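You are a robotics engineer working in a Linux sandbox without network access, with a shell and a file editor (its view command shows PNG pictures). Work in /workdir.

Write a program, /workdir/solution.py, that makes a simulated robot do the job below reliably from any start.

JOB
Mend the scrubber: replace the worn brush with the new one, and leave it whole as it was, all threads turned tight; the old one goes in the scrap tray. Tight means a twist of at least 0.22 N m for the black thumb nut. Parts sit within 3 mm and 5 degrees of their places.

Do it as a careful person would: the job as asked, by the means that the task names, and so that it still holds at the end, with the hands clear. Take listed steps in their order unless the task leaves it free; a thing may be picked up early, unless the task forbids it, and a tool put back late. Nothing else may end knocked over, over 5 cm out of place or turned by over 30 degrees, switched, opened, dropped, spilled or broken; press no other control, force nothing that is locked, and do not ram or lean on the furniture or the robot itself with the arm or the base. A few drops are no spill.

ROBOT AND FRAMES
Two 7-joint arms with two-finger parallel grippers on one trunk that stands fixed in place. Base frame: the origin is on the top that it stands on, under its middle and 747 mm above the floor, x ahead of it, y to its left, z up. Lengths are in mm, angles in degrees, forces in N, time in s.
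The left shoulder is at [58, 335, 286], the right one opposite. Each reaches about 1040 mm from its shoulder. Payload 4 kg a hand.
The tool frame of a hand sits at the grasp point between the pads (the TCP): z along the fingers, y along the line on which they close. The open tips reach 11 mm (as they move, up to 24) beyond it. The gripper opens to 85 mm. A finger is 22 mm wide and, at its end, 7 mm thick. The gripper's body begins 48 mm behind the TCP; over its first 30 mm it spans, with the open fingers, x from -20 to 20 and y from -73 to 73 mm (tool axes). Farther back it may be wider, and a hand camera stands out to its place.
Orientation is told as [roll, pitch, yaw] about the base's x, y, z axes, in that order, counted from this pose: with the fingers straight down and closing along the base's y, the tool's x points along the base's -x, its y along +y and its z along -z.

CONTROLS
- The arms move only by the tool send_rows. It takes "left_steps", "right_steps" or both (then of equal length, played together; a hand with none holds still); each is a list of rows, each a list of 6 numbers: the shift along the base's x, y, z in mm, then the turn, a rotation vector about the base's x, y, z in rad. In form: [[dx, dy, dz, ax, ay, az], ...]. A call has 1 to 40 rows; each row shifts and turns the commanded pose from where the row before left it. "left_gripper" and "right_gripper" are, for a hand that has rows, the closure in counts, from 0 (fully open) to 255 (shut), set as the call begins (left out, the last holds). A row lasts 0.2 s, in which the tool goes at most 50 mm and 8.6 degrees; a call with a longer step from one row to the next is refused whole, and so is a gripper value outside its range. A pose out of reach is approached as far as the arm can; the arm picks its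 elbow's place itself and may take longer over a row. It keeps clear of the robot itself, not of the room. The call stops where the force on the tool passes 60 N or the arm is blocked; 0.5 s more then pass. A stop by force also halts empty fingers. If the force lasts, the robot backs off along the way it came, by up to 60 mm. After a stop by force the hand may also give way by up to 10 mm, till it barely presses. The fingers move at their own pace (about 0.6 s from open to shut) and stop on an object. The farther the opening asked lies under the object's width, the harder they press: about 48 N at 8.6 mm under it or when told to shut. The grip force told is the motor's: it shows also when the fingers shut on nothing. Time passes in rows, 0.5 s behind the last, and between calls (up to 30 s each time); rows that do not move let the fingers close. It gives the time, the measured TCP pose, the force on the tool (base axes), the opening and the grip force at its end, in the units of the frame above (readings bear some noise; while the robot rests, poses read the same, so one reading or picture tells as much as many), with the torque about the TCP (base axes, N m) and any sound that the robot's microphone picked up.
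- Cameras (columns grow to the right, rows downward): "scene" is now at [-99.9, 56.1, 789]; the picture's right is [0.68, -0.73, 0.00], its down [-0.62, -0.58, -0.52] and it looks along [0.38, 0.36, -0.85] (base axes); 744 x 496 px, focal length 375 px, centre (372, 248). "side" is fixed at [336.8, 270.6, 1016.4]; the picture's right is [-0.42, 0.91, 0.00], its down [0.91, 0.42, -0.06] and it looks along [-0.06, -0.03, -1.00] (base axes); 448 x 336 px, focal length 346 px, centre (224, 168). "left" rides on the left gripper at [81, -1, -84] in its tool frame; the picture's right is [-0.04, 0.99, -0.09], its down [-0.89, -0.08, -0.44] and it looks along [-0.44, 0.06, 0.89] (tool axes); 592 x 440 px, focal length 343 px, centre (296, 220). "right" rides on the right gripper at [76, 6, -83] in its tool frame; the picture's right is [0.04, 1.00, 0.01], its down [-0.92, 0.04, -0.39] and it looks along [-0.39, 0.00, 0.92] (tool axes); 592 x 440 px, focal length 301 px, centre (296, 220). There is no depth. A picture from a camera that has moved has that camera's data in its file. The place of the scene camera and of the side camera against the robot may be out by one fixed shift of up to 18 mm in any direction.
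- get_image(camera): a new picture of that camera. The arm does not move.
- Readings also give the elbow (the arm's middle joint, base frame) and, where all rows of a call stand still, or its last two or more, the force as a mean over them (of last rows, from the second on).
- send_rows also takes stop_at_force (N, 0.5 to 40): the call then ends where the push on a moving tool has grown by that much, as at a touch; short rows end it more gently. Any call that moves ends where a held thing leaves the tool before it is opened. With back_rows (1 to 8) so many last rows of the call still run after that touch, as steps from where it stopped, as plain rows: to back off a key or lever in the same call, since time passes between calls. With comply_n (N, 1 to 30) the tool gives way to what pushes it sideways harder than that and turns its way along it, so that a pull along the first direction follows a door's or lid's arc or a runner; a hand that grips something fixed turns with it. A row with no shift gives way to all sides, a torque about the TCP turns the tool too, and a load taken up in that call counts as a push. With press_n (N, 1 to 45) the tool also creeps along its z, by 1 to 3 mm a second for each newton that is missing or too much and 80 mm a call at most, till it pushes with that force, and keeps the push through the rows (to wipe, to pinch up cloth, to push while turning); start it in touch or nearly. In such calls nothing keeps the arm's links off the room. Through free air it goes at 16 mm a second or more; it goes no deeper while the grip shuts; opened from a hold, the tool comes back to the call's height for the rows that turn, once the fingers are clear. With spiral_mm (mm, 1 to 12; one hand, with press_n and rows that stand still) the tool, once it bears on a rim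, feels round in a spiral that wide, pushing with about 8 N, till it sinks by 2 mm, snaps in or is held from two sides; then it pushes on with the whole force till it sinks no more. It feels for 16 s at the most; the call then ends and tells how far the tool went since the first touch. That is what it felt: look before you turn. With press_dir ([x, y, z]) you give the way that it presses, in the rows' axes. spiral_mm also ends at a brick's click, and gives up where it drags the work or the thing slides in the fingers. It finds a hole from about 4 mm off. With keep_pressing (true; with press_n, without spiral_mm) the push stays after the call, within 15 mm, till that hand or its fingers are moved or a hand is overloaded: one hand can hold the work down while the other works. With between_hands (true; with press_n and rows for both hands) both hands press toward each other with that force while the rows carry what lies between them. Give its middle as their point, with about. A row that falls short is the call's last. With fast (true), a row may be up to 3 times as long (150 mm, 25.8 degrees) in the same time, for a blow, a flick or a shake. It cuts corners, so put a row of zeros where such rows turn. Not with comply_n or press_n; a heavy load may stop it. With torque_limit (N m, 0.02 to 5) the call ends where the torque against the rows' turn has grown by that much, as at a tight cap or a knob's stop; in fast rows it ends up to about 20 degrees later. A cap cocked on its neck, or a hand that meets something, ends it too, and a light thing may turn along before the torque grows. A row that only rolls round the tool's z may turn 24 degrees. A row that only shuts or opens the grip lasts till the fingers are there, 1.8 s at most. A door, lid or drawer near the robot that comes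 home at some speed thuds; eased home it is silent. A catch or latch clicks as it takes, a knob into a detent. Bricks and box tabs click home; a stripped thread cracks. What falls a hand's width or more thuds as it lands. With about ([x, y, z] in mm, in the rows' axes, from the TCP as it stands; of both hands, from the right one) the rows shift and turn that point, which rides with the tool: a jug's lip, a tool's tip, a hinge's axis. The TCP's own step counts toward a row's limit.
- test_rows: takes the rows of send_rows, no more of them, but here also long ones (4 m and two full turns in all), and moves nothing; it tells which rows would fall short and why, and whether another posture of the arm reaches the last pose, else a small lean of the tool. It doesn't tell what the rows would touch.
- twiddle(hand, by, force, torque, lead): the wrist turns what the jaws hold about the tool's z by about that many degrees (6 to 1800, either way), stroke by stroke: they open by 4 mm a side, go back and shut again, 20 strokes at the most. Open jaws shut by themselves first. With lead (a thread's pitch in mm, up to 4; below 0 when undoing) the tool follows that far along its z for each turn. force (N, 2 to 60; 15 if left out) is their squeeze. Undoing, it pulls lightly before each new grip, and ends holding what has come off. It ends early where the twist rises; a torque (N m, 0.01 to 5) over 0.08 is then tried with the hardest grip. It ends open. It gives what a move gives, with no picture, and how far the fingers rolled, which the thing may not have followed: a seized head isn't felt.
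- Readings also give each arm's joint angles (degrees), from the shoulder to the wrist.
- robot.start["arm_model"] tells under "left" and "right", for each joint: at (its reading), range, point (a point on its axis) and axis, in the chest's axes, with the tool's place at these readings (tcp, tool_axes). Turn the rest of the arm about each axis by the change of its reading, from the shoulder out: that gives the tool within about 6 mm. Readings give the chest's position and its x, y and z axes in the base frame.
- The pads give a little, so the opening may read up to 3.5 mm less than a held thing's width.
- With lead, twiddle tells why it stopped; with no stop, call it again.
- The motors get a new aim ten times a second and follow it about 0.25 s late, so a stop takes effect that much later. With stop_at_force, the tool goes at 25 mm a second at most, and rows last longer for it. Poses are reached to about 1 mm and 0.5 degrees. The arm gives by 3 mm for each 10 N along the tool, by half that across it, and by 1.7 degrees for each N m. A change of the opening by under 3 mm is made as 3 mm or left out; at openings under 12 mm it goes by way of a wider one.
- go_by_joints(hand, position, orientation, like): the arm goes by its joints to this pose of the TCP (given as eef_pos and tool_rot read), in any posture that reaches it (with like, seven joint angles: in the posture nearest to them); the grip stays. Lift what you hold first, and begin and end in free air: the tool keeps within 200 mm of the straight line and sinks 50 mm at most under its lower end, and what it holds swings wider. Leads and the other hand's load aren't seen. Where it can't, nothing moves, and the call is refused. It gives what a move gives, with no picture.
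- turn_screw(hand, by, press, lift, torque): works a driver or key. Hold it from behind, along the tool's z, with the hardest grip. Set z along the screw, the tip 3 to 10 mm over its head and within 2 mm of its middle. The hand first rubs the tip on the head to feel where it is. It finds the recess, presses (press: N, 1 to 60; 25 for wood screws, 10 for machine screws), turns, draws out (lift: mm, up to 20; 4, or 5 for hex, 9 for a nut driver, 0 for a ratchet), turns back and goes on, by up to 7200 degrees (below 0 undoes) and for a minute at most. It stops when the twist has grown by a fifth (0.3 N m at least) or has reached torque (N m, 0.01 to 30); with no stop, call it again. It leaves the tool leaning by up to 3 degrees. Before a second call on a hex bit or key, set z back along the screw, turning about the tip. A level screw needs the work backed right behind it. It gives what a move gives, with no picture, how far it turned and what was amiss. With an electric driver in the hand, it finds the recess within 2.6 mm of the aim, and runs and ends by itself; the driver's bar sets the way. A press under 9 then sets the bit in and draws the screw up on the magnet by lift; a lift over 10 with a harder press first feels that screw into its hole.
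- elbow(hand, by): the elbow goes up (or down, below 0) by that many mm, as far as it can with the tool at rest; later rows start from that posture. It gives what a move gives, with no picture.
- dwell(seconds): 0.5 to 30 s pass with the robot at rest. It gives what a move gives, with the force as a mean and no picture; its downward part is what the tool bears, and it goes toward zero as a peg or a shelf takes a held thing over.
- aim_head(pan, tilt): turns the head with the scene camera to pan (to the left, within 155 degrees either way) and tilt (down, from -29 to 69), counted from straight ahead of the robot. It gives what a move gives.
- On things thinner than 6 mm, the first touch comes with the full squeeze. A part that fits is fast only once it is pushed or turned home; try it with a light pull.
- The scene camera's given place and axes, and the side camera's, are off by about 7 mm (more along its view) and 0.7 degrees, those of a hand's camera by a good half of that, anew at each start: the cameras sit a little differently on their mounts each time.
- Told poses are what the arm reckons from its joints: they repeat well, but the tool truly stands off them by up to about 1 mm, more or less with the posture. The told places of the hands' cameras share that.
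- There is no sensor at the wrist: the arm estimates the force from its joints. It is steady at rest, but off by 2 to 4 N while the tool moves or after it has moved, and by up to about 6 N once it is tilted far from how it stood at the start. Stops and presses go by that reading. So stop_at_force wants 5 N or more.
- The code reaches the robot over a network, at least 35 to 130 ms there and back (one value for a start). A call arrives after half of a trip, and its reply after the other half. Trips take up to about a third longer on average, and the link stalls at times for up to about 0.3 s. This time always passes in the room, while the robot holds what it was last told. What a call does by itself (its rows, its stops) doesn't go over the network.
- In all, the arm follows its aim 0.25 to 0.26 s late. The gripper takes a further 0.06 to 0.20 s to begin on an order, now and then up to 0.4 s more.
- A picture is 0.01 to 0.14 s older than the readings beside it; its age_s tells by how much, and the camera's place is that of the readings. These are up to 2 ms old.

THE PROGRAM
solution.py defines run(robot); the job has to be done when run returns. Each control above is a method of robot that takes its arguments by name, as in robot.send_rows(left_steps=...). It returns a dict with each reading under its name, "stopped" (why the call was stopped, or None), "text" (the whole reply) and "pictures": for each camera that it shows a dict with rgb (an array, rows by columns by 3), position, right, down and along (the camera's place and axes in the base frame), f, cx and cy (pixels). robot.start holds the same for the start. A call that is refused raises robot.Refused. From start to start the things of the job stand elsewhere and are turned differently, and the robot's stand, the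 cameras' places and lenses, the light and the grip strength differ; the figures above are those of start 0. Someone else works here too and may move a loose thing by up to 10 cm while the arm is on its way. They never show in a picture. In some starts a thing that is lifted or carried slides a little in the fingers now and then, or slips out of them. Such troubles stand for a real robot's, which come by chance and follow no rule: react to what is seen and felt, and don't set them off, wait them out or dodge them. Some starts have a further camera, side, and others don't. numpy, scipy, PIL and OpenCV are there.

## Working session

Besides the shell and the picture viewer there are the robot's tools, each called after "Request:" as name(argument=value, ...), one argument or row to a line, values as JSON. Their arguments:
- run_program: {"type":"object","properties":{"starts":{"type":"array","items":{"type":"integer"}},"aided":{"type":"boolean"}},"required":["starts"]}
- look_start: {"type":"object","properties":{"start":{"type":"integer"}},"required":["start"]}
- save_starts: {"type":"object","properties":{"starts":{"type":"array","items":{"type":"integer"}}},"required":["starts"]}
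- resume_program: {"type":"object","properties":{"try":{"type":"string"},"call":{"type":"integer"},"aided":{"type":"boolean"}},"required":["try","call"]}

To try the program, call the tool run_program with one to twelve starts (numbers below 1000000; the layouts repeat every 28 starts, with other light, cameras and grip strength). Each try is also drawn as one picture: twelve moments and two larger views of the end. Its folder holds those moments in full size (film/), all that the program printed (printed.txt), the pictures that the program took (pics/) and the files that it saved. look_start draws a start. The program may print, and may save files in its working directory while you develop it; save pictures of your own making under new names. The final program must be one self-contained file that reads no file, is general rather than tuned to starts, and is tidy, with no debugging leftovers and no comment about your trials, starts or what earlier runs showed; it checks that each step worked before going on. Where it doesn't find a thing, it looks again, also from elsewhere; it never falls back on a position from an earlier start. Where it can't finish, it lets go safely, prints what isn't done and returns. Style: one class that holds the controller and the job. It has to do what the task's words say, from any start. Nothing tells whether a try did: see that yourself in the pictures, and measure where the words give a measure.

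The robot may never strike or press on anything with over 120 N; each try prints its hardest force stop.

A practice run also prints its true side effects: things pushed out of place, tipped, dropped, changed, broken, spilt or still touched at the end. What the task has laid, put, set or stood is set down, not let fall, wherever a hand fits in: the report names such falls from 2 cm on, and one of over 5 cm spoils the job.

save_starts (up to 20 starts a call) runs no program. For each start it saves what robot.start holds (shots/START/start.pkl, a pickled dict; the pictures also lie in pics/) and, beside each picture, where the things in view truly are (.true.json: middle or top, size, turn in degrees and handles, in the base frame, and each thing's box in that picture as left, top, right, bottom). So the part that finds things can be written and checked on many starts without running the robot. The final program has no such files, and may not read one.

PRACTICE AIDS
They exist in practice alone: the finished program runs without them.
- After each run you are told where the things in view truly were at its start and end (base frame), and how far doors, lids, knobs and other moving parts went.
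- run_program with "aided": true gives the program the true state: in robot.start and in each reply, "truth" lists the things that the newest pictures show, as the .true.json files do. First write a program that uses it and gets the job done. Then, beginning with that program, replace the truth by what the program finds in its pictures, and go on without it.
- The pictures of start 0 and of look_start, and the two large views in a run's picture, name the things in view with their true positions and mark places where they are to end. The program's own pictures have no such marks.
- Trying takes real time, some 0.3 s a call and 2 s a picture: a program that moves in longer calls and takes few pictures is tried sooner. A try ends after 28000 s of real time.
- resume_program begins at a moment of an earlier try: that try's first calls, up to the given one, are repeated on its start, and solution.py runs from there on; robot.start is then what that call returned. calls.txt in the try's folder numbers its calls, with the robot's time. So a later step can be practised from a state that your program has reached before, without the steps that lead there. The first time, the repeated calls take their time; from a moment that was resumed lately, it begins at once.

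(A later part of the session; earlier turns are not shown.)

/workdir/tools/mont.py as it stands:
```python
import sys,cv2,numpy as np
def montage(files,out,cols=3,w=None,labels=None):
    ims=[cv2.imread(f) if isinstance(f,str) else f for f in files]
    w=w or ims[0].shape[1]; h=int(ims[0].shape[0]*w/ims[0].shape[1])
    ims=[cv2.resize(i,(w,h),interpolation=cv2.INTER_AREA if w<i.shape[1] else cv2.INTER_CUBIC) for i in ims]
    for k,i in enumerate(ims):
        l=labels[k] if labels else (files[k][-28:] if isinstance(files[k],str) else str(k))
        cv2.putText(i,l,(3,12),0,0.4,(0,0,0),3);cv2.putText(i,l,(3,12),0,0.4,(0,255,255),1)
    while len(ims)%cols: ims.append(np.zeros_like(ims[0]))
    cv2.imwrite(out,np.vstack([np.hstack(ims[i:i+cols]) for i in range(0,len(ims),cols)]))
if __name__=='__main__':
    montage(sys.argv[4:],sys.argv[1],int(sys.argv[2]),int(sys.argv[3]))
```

View /workdir/tmp/m1.png

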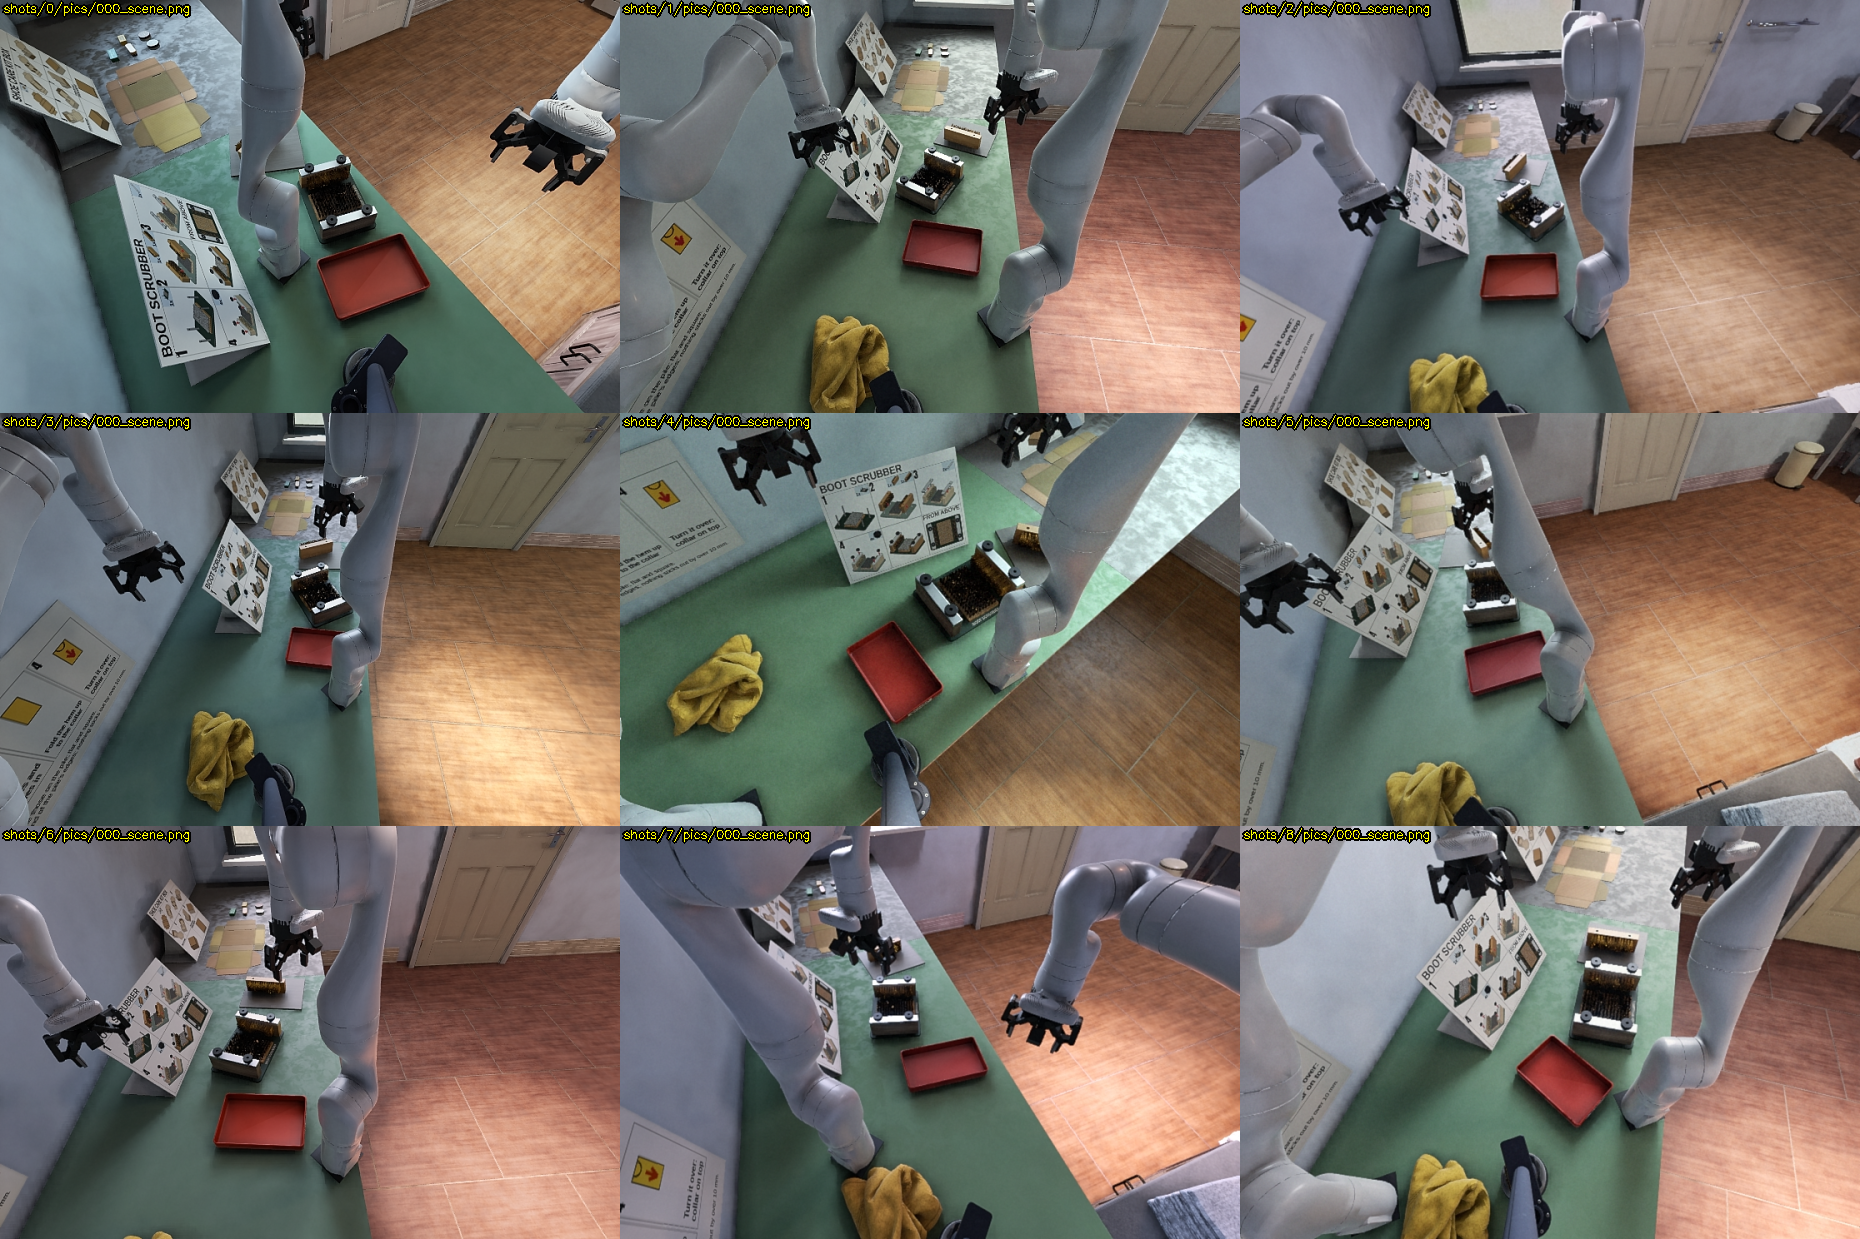

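```bash
cd /workdir; cat > tools/summ.py <<'E'
import pickle,json,glob,sys,numpy as np
def load(s):
    d=pickle.load(open(f'/workdir/shots/{s}/start.pkl','rb'))
    things={}
    for f in glob.glob(f'/workdir/shots/{s}/pics/*.true.json'):
        for t in json.load(open(f))['things']:
            things[(t['name'],tuple(t.get('centre',t.get('top',[0]))))]=t
    return d,list(things.values())
if __name__=='__main__':
  for s in range(28):
    d,T=load(s)
    g=lambda n:[t for t in T if t['name']==n]
    def f(n):
        if not g(n): return '-'
        t=g(n)[0]; return '(%d,%d|%d)'%(t['centre'][0],t['centre'][1],t.get('yaw',999))
    b=g('scrubber base')[0]
    print(s,'side' in d['pictures'],'base',f('scrubber base'),b['size'][0],b['foot_top_z'][0],'worn',f('worn brush'),'new',f('new brush'),g('new brush') and g('new brush')[0].get('tilt'),'board',f('spares board'),'tray',f('scrap tray'),'leaf',f('boot scrubber leaflet'),{t['name'] for t in T}-{'scrubber base','worn brush','new brush','spares board','scrap tray','boot scrubber leaflet','black thumb nut','clamp bar','side brush','scrub scrap'} or '')
E
python3 tools/summ.py; python3 tools/mont.py tmp/m1.png 4 480 shots/{9,10,11,12,13,14,15,16,17,18,19,20,21,22,23,24,25,26,27}/pics/000_scene.png
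```

```text
0 True base (289,346|62) 227.0 -7.0 worn (250,272|62) new (275,683|101) 0 board (303,664|53) tray (184,132|62) leaf - 
1 True base (590,-392|-59) 231.0 -9.0 worn (547,-318|-59) new (754,-635|-54) 0 board - tray (330,-299|-38) leaf (735,-201|-36) 
2 True base (528,-471|6) 254.0 -3.0 worn (435,-480|6) new (830,-595|24) 0 board - tray (310,-259|-39) leaf (737,-164|-24) 
3 True base (413,-565|-16) 260.0 -1.0 worn (320,-539|-16) new (672,-774|-21) 0 board - tray (227,-388|-49) leaf - 
4 True base (289,-385|-87) 259.0 -7.0 worn (284,-289|-87) new (312,-677|133) 0 board (310,-672|-104) tray - leaf (561,-318|-97) 
5 True base (520,-498|-43) 255.0 -5.0 worn (450,-434|-43) new (778,-681|-108) 0 board - tray (278,-336|-34) leaf (756,-248|-52) 
6 True base (522,-393|-62) 239.0 -3.0 worn (480,-315|-62) new (724,-640|127) 0 board - tray (277,-253|-48) leaf (733,-211|-50) 
7 True base (534,508|32) 238.0 -5.0 worn (460,461|32) new (810,729|-117) 0 board - tray (410,248|42) leaf (315,724|42) 
8 True base (373,-377|-31) 254.0 -1.0 worn (293,-328|-31) new (602,-499|149) 0 board (611,-520|-35) tray - leaf (564,-74|-41) 
9 True base (502,-477|-46) 235.0 -9.0 worn (442,-414|-46) new (767,-718|-75) 0 board - tray (315,-358|-47) leaf - 
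10 True base (431,-566|-48) 243.0 -7.0 worn (371,-499|-48) new (616,-753|-84) 0 board - tray (276,-297|-52) leaf (664,-348|-47) {'yellow t-shirt'}
11 True base (438,203|29) 258.0 -8.0 worn (354,157|29) new (761,353|-4) 0 board - tray (257,-22|13) leaf (322,453|23) 
12 True base (603,-426|-38) 248.0 -7.0 worn (530,-369|-38) new (857,-649|-59) 0 board - tray (305,-371|-6) leaf (806,-221|-30) {'yellow t-shirt'}
13 True base (550,-403|1) 254.0 -1.0 worn (456,-405|1) new (746,-641|-78) 0 board - tray - leaf (739,-147|-30) 
14 True base (567,-543|-31) 229.0 -1.0 worn (494,-499|-31) new (837,-681|63) 0 board - tray (346,-352|-34) leaf (772,-273|-37) {'yellow t-shirt'}
15 True base (554,-432|-41) 234.0 0.0 worn (488,-375|-41) new (733,-630|-48) 0 board - tray (310,-345|-16) leaf (747,-179|-51) 
16 True base (421,311|49) 229.0 -10.0 worn (365,247|49) new (574,560|-29) 0 board (567,584|47) tray (186,122|57) leaf (159,615|48) 
17 True base (518,-511|-52) 248.0 -2.0 worn (462,-439|-52) new (718,-703|116) 0 board - tray - leaf (690,-266|-38) 
18 True base (487,-596|-62) 255.0 -3.0 worn (443,-512|-62) new (672,-782|150) 0 board - tray (257,-410|-12) leaf (744,-351|-34) {'yellow t-shirt'}
19 True base (491,-383|-57) 242.0 0.0 worn (442,-308|-57) new (657,-683|27) 0 board (668,-670|-42) tray (243,-232|-53) leaf - 
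20 True base (364,-642|-42) 248.0 -3.0 worn (295,-580|-42) new (538,-882|-75) 0 board (541,-898|-40) tray (192,-465|-31) leaf (619,-462|-31) 
21 True base (485,-558|-48) 236.0 -2.0 worn (426,-493|-48) new (660,-758|-170) 0 board - tray (252,-365|-48) leaf (712,-376|-30) 
22 True base (537,-490|-30) 258.0 -10.0 worn (454,-442|-30) new (703,-693|166) 0 board (772,-700|-64) tray (287,-342|-39) leaf - 
23 True base (520,-480|-65) 237.0 -6.0 worn (482,-401|-65) new (750,-644|-62) 0 board - tray (313,-331|-29) leaf - 
24 True base (525,484|48) 244.0 -5.0 worn (465,416|48) new (676,701|-64) 0 board (678,714|44) tray (323,274|32) leaf (317,754|47) 
25 True base (403,-476|-70) 256.0 -3.0 worn (371,-387|-70) new (609,-733|154) 0 board (597,-739|-36) tray - leaf (713,-284|-33) 
26 True base (397,335|89) 224.0 -7.0 worn (396,252|89) new (543,604|-29) 0 board (557,610|54) tray (203,156|65) leaf (100,624|58) 
27 True base (598,-548|-17) 223.0 -3.0 worn (519,-523|-17) new (813,-683|-99) 0 board - tray - leaf - {'yellow t-shirt'}
```

View /workdir/tmp/m1.png

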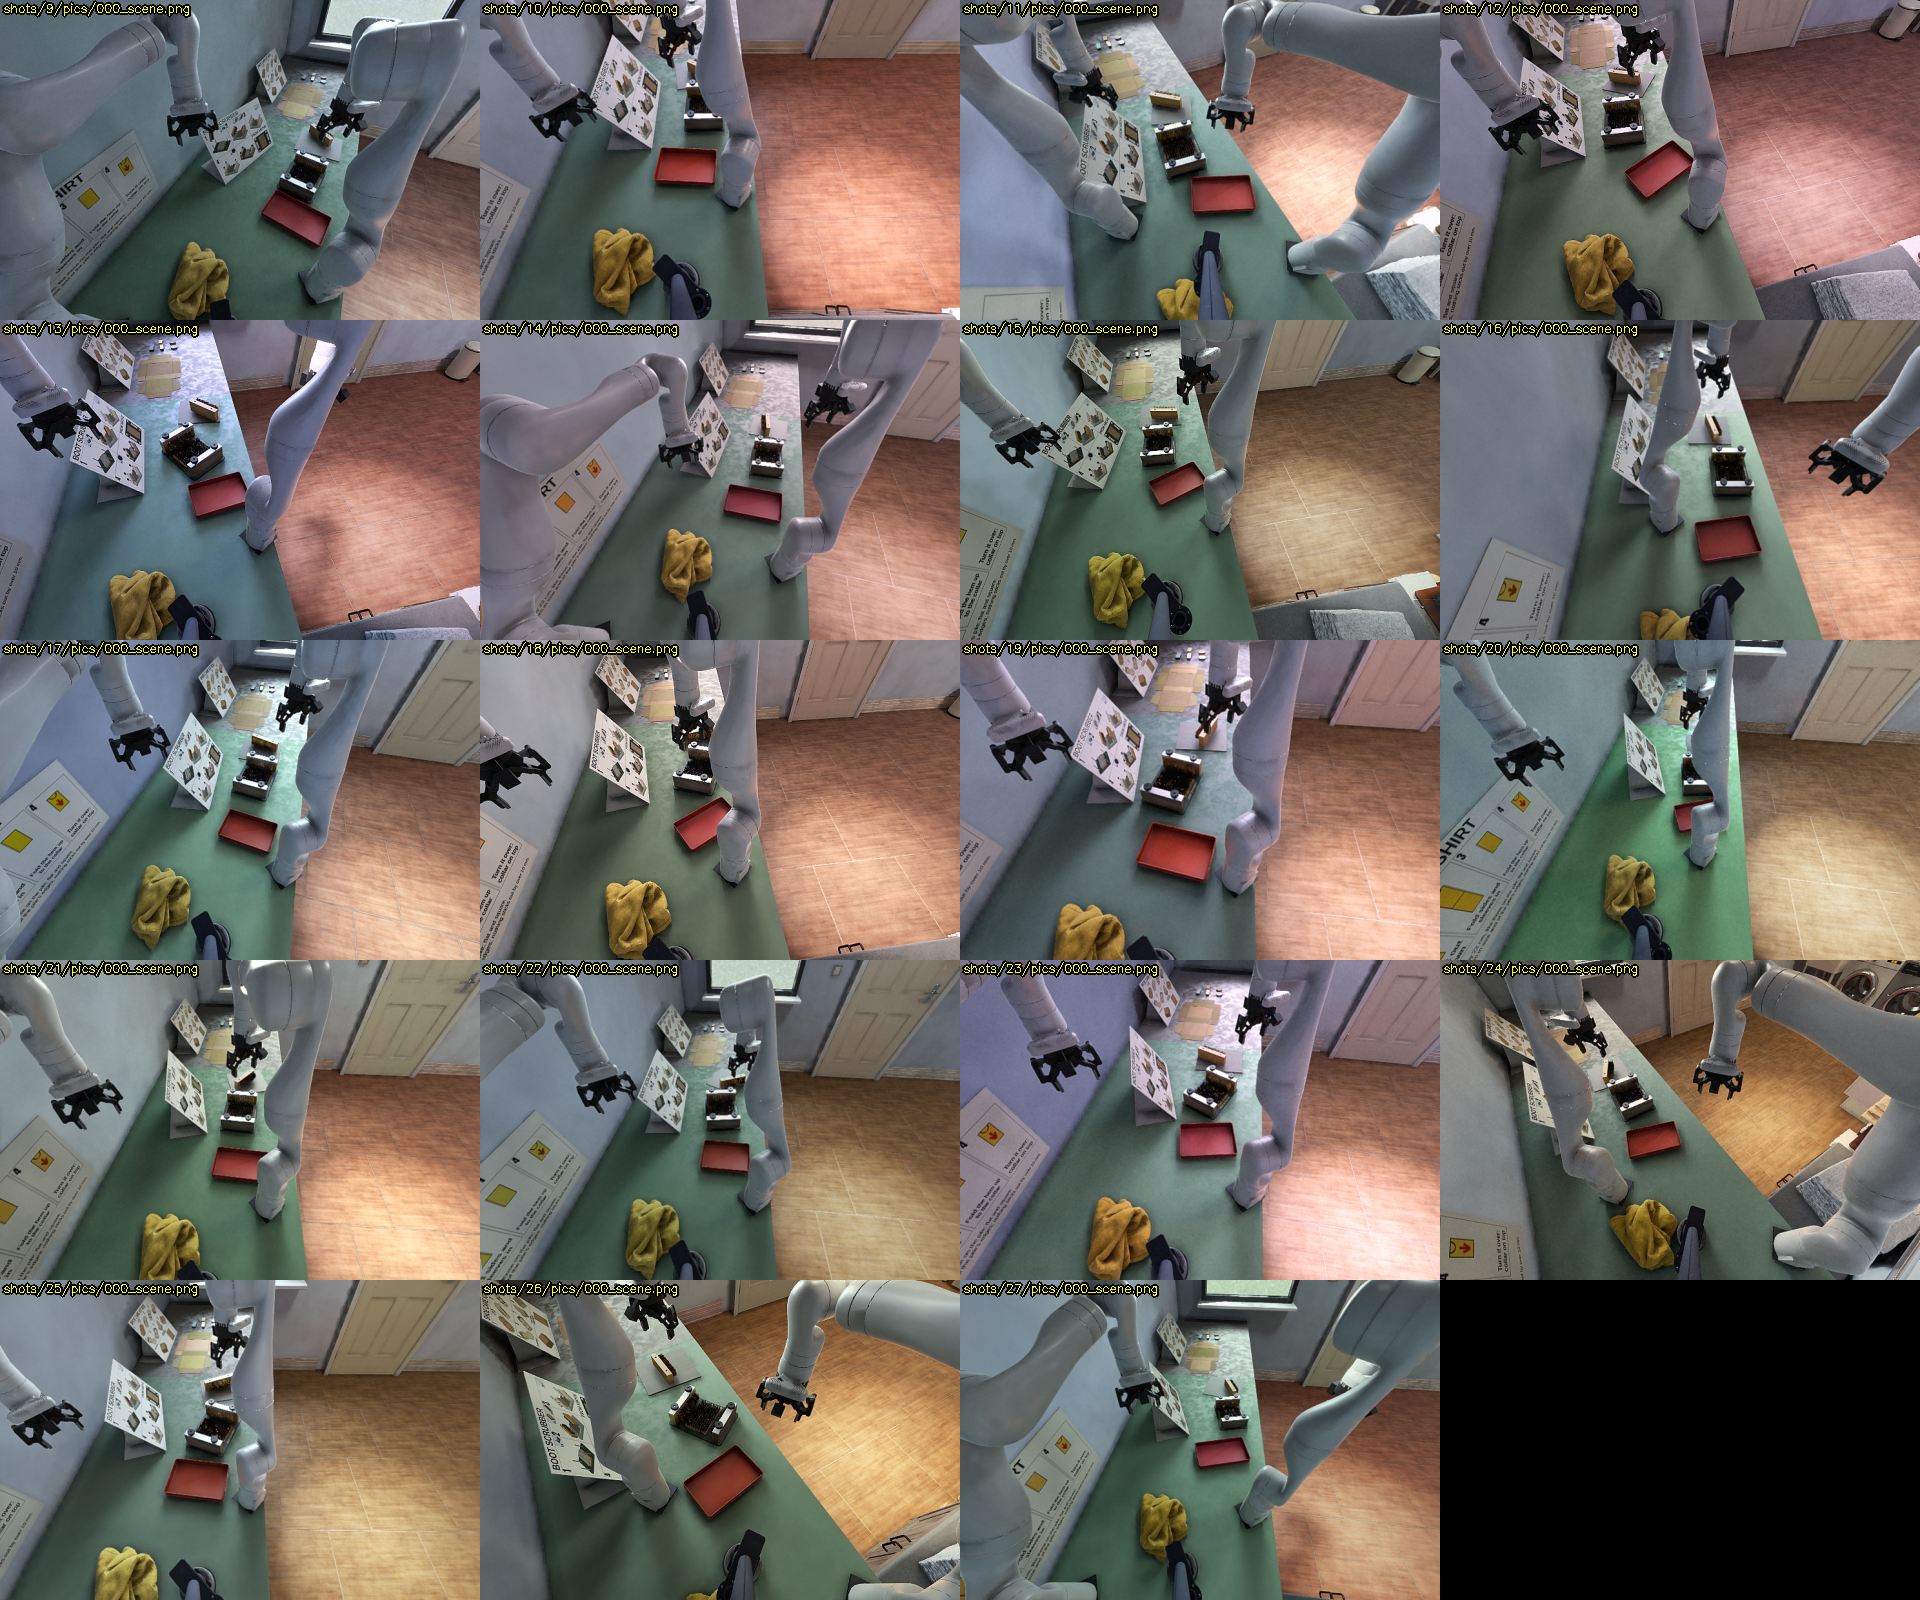

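```bash
cd /workdir; cat > tools/base.py <<'E'
import numpy as np, cv2, pickle
from scipy.spatial.transform import Rotation as Rot
DOWN = np.diag([-1.0, 1.0, -1.0])
def rpy(r): return Rot.from_euler('xyz', r, degrees=True)
class Arm:
    def __init__(s, robot, hand):
        s.robot, s.hand = robot, hand
        s.take(robot.start); s.n=0
    def take(s, r):
        s.last = r
        h = s.hand
        if h+'_eef_pos' in r:
            s.p = np.array(r[h+'_eef_pos']); s.rot = np.array(r[h+'_tool_rot']); s.R = rpy(s.rot)
            s.F=np.array(r[h+'_contact_force']); s.w=r[h+'_gripper_width']
        return r
    def say(s, tag):
        r=s.last; h=s.hand
        extra=[l for l in r['text'].split('\n') if not l.startswith(('left_','right_','time_s','chest','head'))]
        print(tag, 't',r['time_s'], s.p, s.rot, 'F',s.F,'T',r[h+'_ft_torque'],'w',s.w,'ff',r[h+'_finger_force'],'q',r[h+'_joint angles'],extra)
    def rows(s, rows, grip=None, **kw):
        a = {s.hand+'_steps': [list(map(float,r)) for r in rows]}
        if grip is not None: a[s.hand+'_gripper'] = int(grip)
        return s.take(s.robot.send_rows(**a, **kw))
    def move(s, p, rot=None, step=40, grip=None, **kw):
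        d = np.array(p,float)-s.p
        v = np.zeros(3) if rot is None else ((rot if isinstance(rot,Rot) else rpy(rot))*s.R.inv()).as_rotvec()
        n = int(max(1, np.ceil(np.linalg.norm(d)/step), np.ceil(np.degrees(np.linalg.norm(v))/8)))
        row = np.r_[d, v]/n
        while n>0:
            k=min(n,40); r=s.rows([row]*k, grip, **kw); n-=k
            if r['stopped']: break
        return r
    def look(s,cam=None):
        r=s.robot.get_image(camera=cam or s.hand)
        return r
def thing(r,name): return [t for t in r['truth'] if t['name']==name]
E
cat tools/base.py > solution.py; cat >> solution.py <<'E'
def run(robot):
    T=robot.start
    print(T['truth'])
    b=thing(T,'scrubber base')[0]; c=np.array(b['centre'])
    a=Arm(robot,'left' if c[1]>0 else 'right')
    yaw=b['yaw']
    u=np.array([np.cos(np.radians(yaw)),np.sin(np.radians(yaw)),0])
    w=np.array(thing(T,'worn brush')[0]['centre'])
    nb=thing(T,'new brush')[0]
    a.move([c[0]-60*u[0],c[1]-60*u[1],250],[0,0,yaw]); a.say('a'); r=a.look(); print(r.keys(), r['text'])
    a.move([w[0],w[1],150],[0,0,yaw]); a.say('b'); a.look()
    a.move([w[0],w[1],115],[0,0,yaw]); a.say('b'); a.look()
    a.move([w[0],w[1],150],[0,0,yaw+90]); a.say('c'); a.look()
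    a.move([c[0],c[1],150],[0,0,yaw+90]); a.say('c'); a.look()
    a.move([c[0],c[1],150],[0,0,yaw]); a.say('c'); a.look()
    n=nb['centre']
    a.move([n[0],n[1],150],[0,0,nb['yaw']]); a.say('d'); a.look()
    a.move([n[0],n[1],110],[0,0,nb['yaw']+90]); a.say('d'); a.look()
    l=thing(T,'boot scrubber leaflet')[0]
    a.move([c[0]+10,c[1]+10,200],[0,0,l['yaw']+90]); 
    a.move([c[0]+40,c[1]+50,200],[0,-40,l['yaw']+90]); a.say('e'); a.look()
    print(a.last.keys(), a.last['pictures'].keys())
E
```

```text
(no output)
```

Request:
run_program(
  starts=[1],
  aided=true,
)

```text
start 1: the program ran to its end; ended at 21 s after 19 calls; force stops 0; side effects: none; picture: runs/003_start1/film.png
truly, at the start (base frame, mm): scrubber base middle [590.0, -392.0, 34.0], turned -59.0 degrees; new brush middle [754.0, -635.0, 28.0], turned -54.0 degrees; clamp bar middle [543.0, -312.0, 62.0], turned -59.0 degrees; side brush middle [631.0, -460.0, 30.0], turned 121.0 degrees; clamp bar middle [638.0, -471.0, 62.0], turned 121.0 degrees; black thumb nut middle [500.0, -338.0, 76.0], turned -59.0 degrees; black thumb nut middle [586.0, -287.0, 77.0], turned -127.0 degrees; black thumb nut middle [595.0, -497.0, 76.0], turned -59.0 degrees; black thumb nut middle [681.0, -446.0, 76.0], turned -59.0 degrees; worn brush middle [547.0, -318.0, 30.0], turned -59.0 degrees; scrub scrap top [330.0, -299.0, -5.0], turned -38.0 degrees; boot scrubber leaflet middle [735.0, -201.0, 119.0], turned -36.0 degrees; scrap tray middle [330.0, -299.0, 7.0], turned -38.0 degrees
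truly, at the end (base frame, mm): scrubber base middle [590.0, -392.0, 34.0], turned -59.0 degrees; new brush middle [754.0, -635.0, 28.0], turned -54.0 degrees; clamp bar middle [543.0, -312.0, 62.0], turned -59.0 degrees; side brush middle [631.0, -460.0, 30.0], turned 121.0 degrees; clamp bar middle [638.0, -471.0, 62.0], turned 121.0 degrees; black thumb nut middle [500.0, -338.0, 76.0], turned -59.0 degrees; black thumb nut middle [586.0, -287.0, 77.0], turned -127.0 degrees; black thumb nut middle [595.0, -497.0, 76.0], turned -59.0 degrees; black thumb nut middle [681.0, -446.0, 76.0], turned -59.0 degrees; worn brush middle [547.0, -318.0, 30.0], turned -59.0 degrees; scrub scrap top [330.0, -299.0, -5.0], turned -38.0 degrees; boot scrubber leaflet middle [735.0, -201.0, 119.0], turned -36.0 degrees; scrap tray middle [330.0, -299.0, 7.0], turned -38.0 degrees; spares board middle [776.0, -670.0, -5.0], turned -50.0 degrees
, 83.5, -69.0, 115.1, -175.0] ['right hand out of reach, approached as far as the arm can: row 1 (row 1: the arm would meet the other arm; short by 37.0 mm and 2.0 degrees)', "right joints allow a turn about the tool's z of: [0.0, -360.0]"]
c t 7.7 [ 547.1 -317.6  149.9] [ 0.1  0.1 30.7] F [0.2 0.9 0.4] T [0.05, 0.18, 0.15] w 85.3 ff 0.1 q [43.2, 61.5, 88.5, 93.4, -61.5, 87.2, -100.2] ["right joints allow a turn about the tool's z of: [50.0, -360.0]"]
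c t 8.9 [ 589.5 -392.2  149.9] [ 0.1  0.3 31.1] F [-0.9  0.3  0.5] T [0.09, 0.07, -0.12] w 85.3 ff 0.0 q [30.3, 63.0, 85.1, 83.0, -62.3, 89.0, -97.7] ["right joints allow a turn about the tool's z of: [80.0, -360.0]"]
c t 12.0 [ 590.  -392.2  150. ] [ -0.3  -0.1 -50.7] F [-0.2  1.4 -0.7] T [-0.04, 0.04, -0.07] w 85.3 ff 0.1 q [30.6, 71.7, 98.1, 83.0, -72.2, 99.7, -175.4] ['right hand out of reach, approached as far as the arm can: row 12 (row 12: joint 7 at its end (1 is at the shoulder); short by 0.0 mm and 8.0 degrees)', "right joints allow a turn about the tool's z of: [0.0, -360.0]"]
d t 12.9 [ 592.  -394.5  150.1] [ -0.3   0.  -50.7] F [0.6 1.6 0.6] T [-0.07, 0.14, -0.06] w 85.3 ff 0.0 q [30.0, 71.6, 97.8, 82.4, -72.2, 99.7, -175.5] ['right hand out of reach, approached as far as the arm can: row 1 (row 1: the arm would meet the other arm; short by 34.0 mm and 0.0 degrees)', "right joints allow a turn about the tool's z of: [0.0, -360.0]"]
d t 16.4 [ 731.1 -605.8  115. ] [-0.5 -0.5 25.7] F [0.2 0.2 0.9] T [0.17, 0.18, -0.01] w 85.3 ff 0.0 q [-20.5, 78.1, 87.6, 2.3, -87.2, 101.2, -131.4] ['right hand out of reach, approached as far as the arm can: row 10 (row 10: joint 4 at its end (1 is at the shoulder); short by 11.0 mm and 3.0 degrees)', "right joints allow a turn about the tool's z of: [40.0, -300.0]"]
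e t 21.2 [ 630.5 -343.   199.4] [  0.3 -40.1  53.9] F [-0.1  0.9  1.8] T [-0.06, -0.05, -0.15] w 85.3 ff 0.1 q [19.1, 56.0, 76.9, 95.3, -89.7, 98.6, -56.6] ["right joints allow a turn about the tool's z of: [110.0, -230.0]"]
dict_keys(['stopped', 'text', 'time_s', 'left_eef_pos', 'left_tool_rot', 'left_contact_force', 'left_ft_torque', 'left_gripper_width', 'left_finger_force', 'left_joint angles', 'left_elbow', 'right_eef_pos', 'right_tool_rot', 'right_contact_force', 'right_ft_torque', 'right_gripper_width', 'right_finger_force', 'right_joint angles', 'right_elbow', "right joints allow a turn about the tool's z of", 'chest position', 'chest axes', 'head pan, tilt', 'truth', 'pictures']) dict_keys([])
```

```bash
cd /workdir; ls runs/003_start1 runs/003_start1/pics; tail -n +2 runs/003_start1/printed.txt | head -30 | cut -c1-600; cat runs/003_start1/calls.txt | cut -c1-200
```

```text
runs/003_start1:
calls.txt
film
film.png
pics
printed.txt
solution.py

runs/003_start1/pics:
000_left.json
000_left.png
000_right.json
000_right.png
000_scene.json
000_scene.png
000_side.json
000_side.png
002_right.json
002_right.png
004_right.json
004_right.png
006_right.json
006_right.png
009_right.json
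009_right.png
011_right.json
011_right.png
013_right.json
013_right.png
016_right.json
016_right.png
018_right.json
018_right.png
022_right.json
022_right.png
a t 3.1 [ 544.9 -358.1  257.4] [  0.1  -0.3 -53. ] F [-0.2  1.8  0.7] T [0.05, -0.02, 0.01] w 85.3 ff 0.1 q [35.1, 68.1, 114.8, 83.4, -69.0, 115.2, -175.1] ['right hand out of reach, approached as far as the arm can: row 8 (row 8: the arm would meet the other arm; short by 25.0 mm and 6.0 degrees)', "right joints allow a turn about the tool's z of: [0.0, -360.0]"]
dict_keys(['stopped', 'text', 'taken', 'truth', 'pictures']) taken
b t 3.9 [ 544.8 -358.5  256.5] [  0.1  -0.2 -53. ] F [-1.1  1.3  0.9] T [0.01, -0.03, 0.1] w 85.3 ff 0.0 q [35.1, 68.1, 114.7, 83.5, -69.0, 115.1, -175.0] ['right hand out of reach, approached as far as the arm can: row 1 (row 1: the arm would meet the other arm; short by 37.0 mm and 2.0 degrees)', "right joints allow a turn about the tool's z of: [0.0, -360.0]"]
b t 4.8 [ 544.8 -358.6  256.5] [  0.1  -0.2 -53. ] F [-1.   1.4  0.9] T [0.02, -0.03, 0.12] w 85.3 ff 0.0 q [35.1, 68.1, 114.7, 83.5, -69.0, 115.1, -175.0] ['right hand out of reach, approached as far as the arm can: row 1 (row 1: the arm would meet the other arm; short by 37.0 mm and 2.0 degrees)', "right joints allow a turn about the tool's z of: [0.0, -360.0]"]
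c t 7.7 [ 547.1 -317.6  149.9] [ 0.1  0.1 30.7] F [0.2 0.9 0.4] T [0.05, 0.18, 0.15] w 85.3 ff 0.1 q [43.2, 61.5, 88.5, 93.4, -61.5, 87.2, -100.2] ["right joints allow a turn about the tool's z of: [50.0, -360.0]"]
c t 8.9 [ 589.5 -392.2  149.9] [ 0.1  0.3 31.1] F [-0.9  0.3  0.5] T [0.09, 0.07, -0.12] w 85.3 ff 0.0 q [30.3, 63.0, 85.1, 83.0, -62.3, 89.0, -97.7] ["right joints allow a turn about the tool's z of: [80.0, -360.0]"]
c t 12.0 [ 590.  -392.2  150. ] [ -0.3  -0.1 -50.7] F [-0.2  1.4 -0.7] T [-0.04, 0.04, -0.07] w 85.3 ff 0.1 q [30.6, 71.7, 98.1, 83.0, -72.2, 99.7, -175.4] ['right hand out of reach, approached as far as the arm can: row 12 (row 12: joint 7 at its end (1 is at the shoulder); short by 0.0 mm and 8.0 degrees)', "right joints allow a turn about the tool's z of: [0.0, -360.0]"]
d t 12.9 [ 592.  -394.5  150.1] [ -0.3   0.  -50.7] F [0.6 1.6 0.6] T [-0.07, 0.14, -0.06] w 85.3 ff 0.0 q [30.0, 71.6, 97.8, 82.4, -72.2, 99.7, -175.5] ['right hand out of reach, approached as far as the arm can: row 1 (row 1: the arm would meet the other arm; short by 34.0 mm and 0.0 degrees)', "right joints allow a turn about the tool's z of: [0.0, -360.0]"]
d t 16.4 [ 731.1 -605.8  115. ] [-0.5 -0.5 25.7] F [0.2 0.2 0.9] T [0.17, 0.18, -0.01] w 85.3 ff 0.0 q [-20.5, 78.1, 87.6, 2.3, -87.2, 101.2, -131.4] ['right hand out of reach, approached as far as the arm can: row 10 (row 10: joint 4 at its end (1 is at the shoulder); short by 11.0 mm and 3.0 degrees)', "right joints allow a turn about the tool's z of: [40.0, -300.0]"]
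e t 21.2 [ 630.5 -343.   199.4] [  0.3 -40.1  53.9] F [-0.1  0.9  1.8] T [-0.06, -0.05, -0.15] w 85.3 ff 0.1 q [19.1, 56.0, 76.9, 95.3, -89.7, 98.6, -56.6] ["right joints allow a turn about the tool's z of: [110.0, -230.0]"]
dict_keys(['stopped', 'text', 'time_s', 'left_eef_pos', 'left_tool_rot', 'left_contact_force', 'left_ft_torque', 'left_gripper_width', 'left_finger_force', 'left_joint angles', 'left_elbow', 'right_eef_pos', 'right_tool_rot', 'right_contact_force', 'right_ft_torque', 'right_gripper_width', 'right_finger_force', 'right_joint angles', 'right_elbow', "right joints allow a turn about the tool's z of", 'chest position', 'chest axes', 'head pan, tilt', 'truth', 'pictures']) dict_keys([])
1 3.1 s send_rows
2 3.1 s get_image
3 3.9 s send_rows
4 4.0 s get_image
5 4.8 s send_rows
6 4.9 s get_image
7 7.7 s send_rows
8 7.8 s get_image
9 8.9 s send_rows
10 9.0 s get_image
11 12.0 s send_rows
12 12.1 s get_image
13 12.9 s send_rows
14 13.0 s get_image
15 16.4 s send_rows
16 16.5 s get_image
17 19.4 s send_rows
18 21.2 s send_rows
19 21.2 s get_image
```

View /workdir/runs/003_start1/film.png

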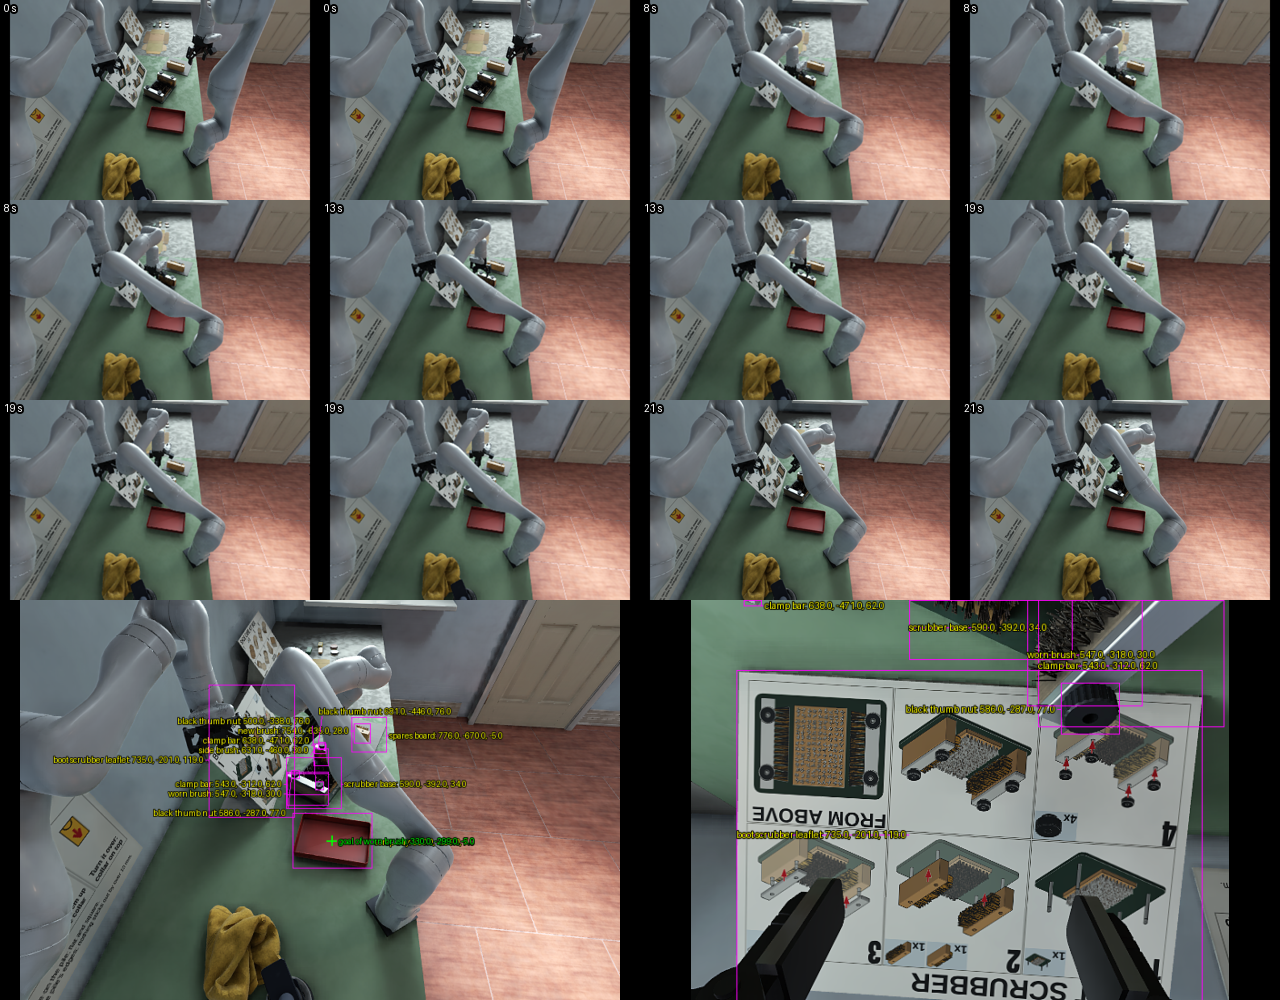

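```bash
cd /workdir; python3 tools/mont.py tmp/m1.png 2 900 runs/003_start1/pics/{002,009,011,013,018,022}_right.png
```

```text
(no output)
```

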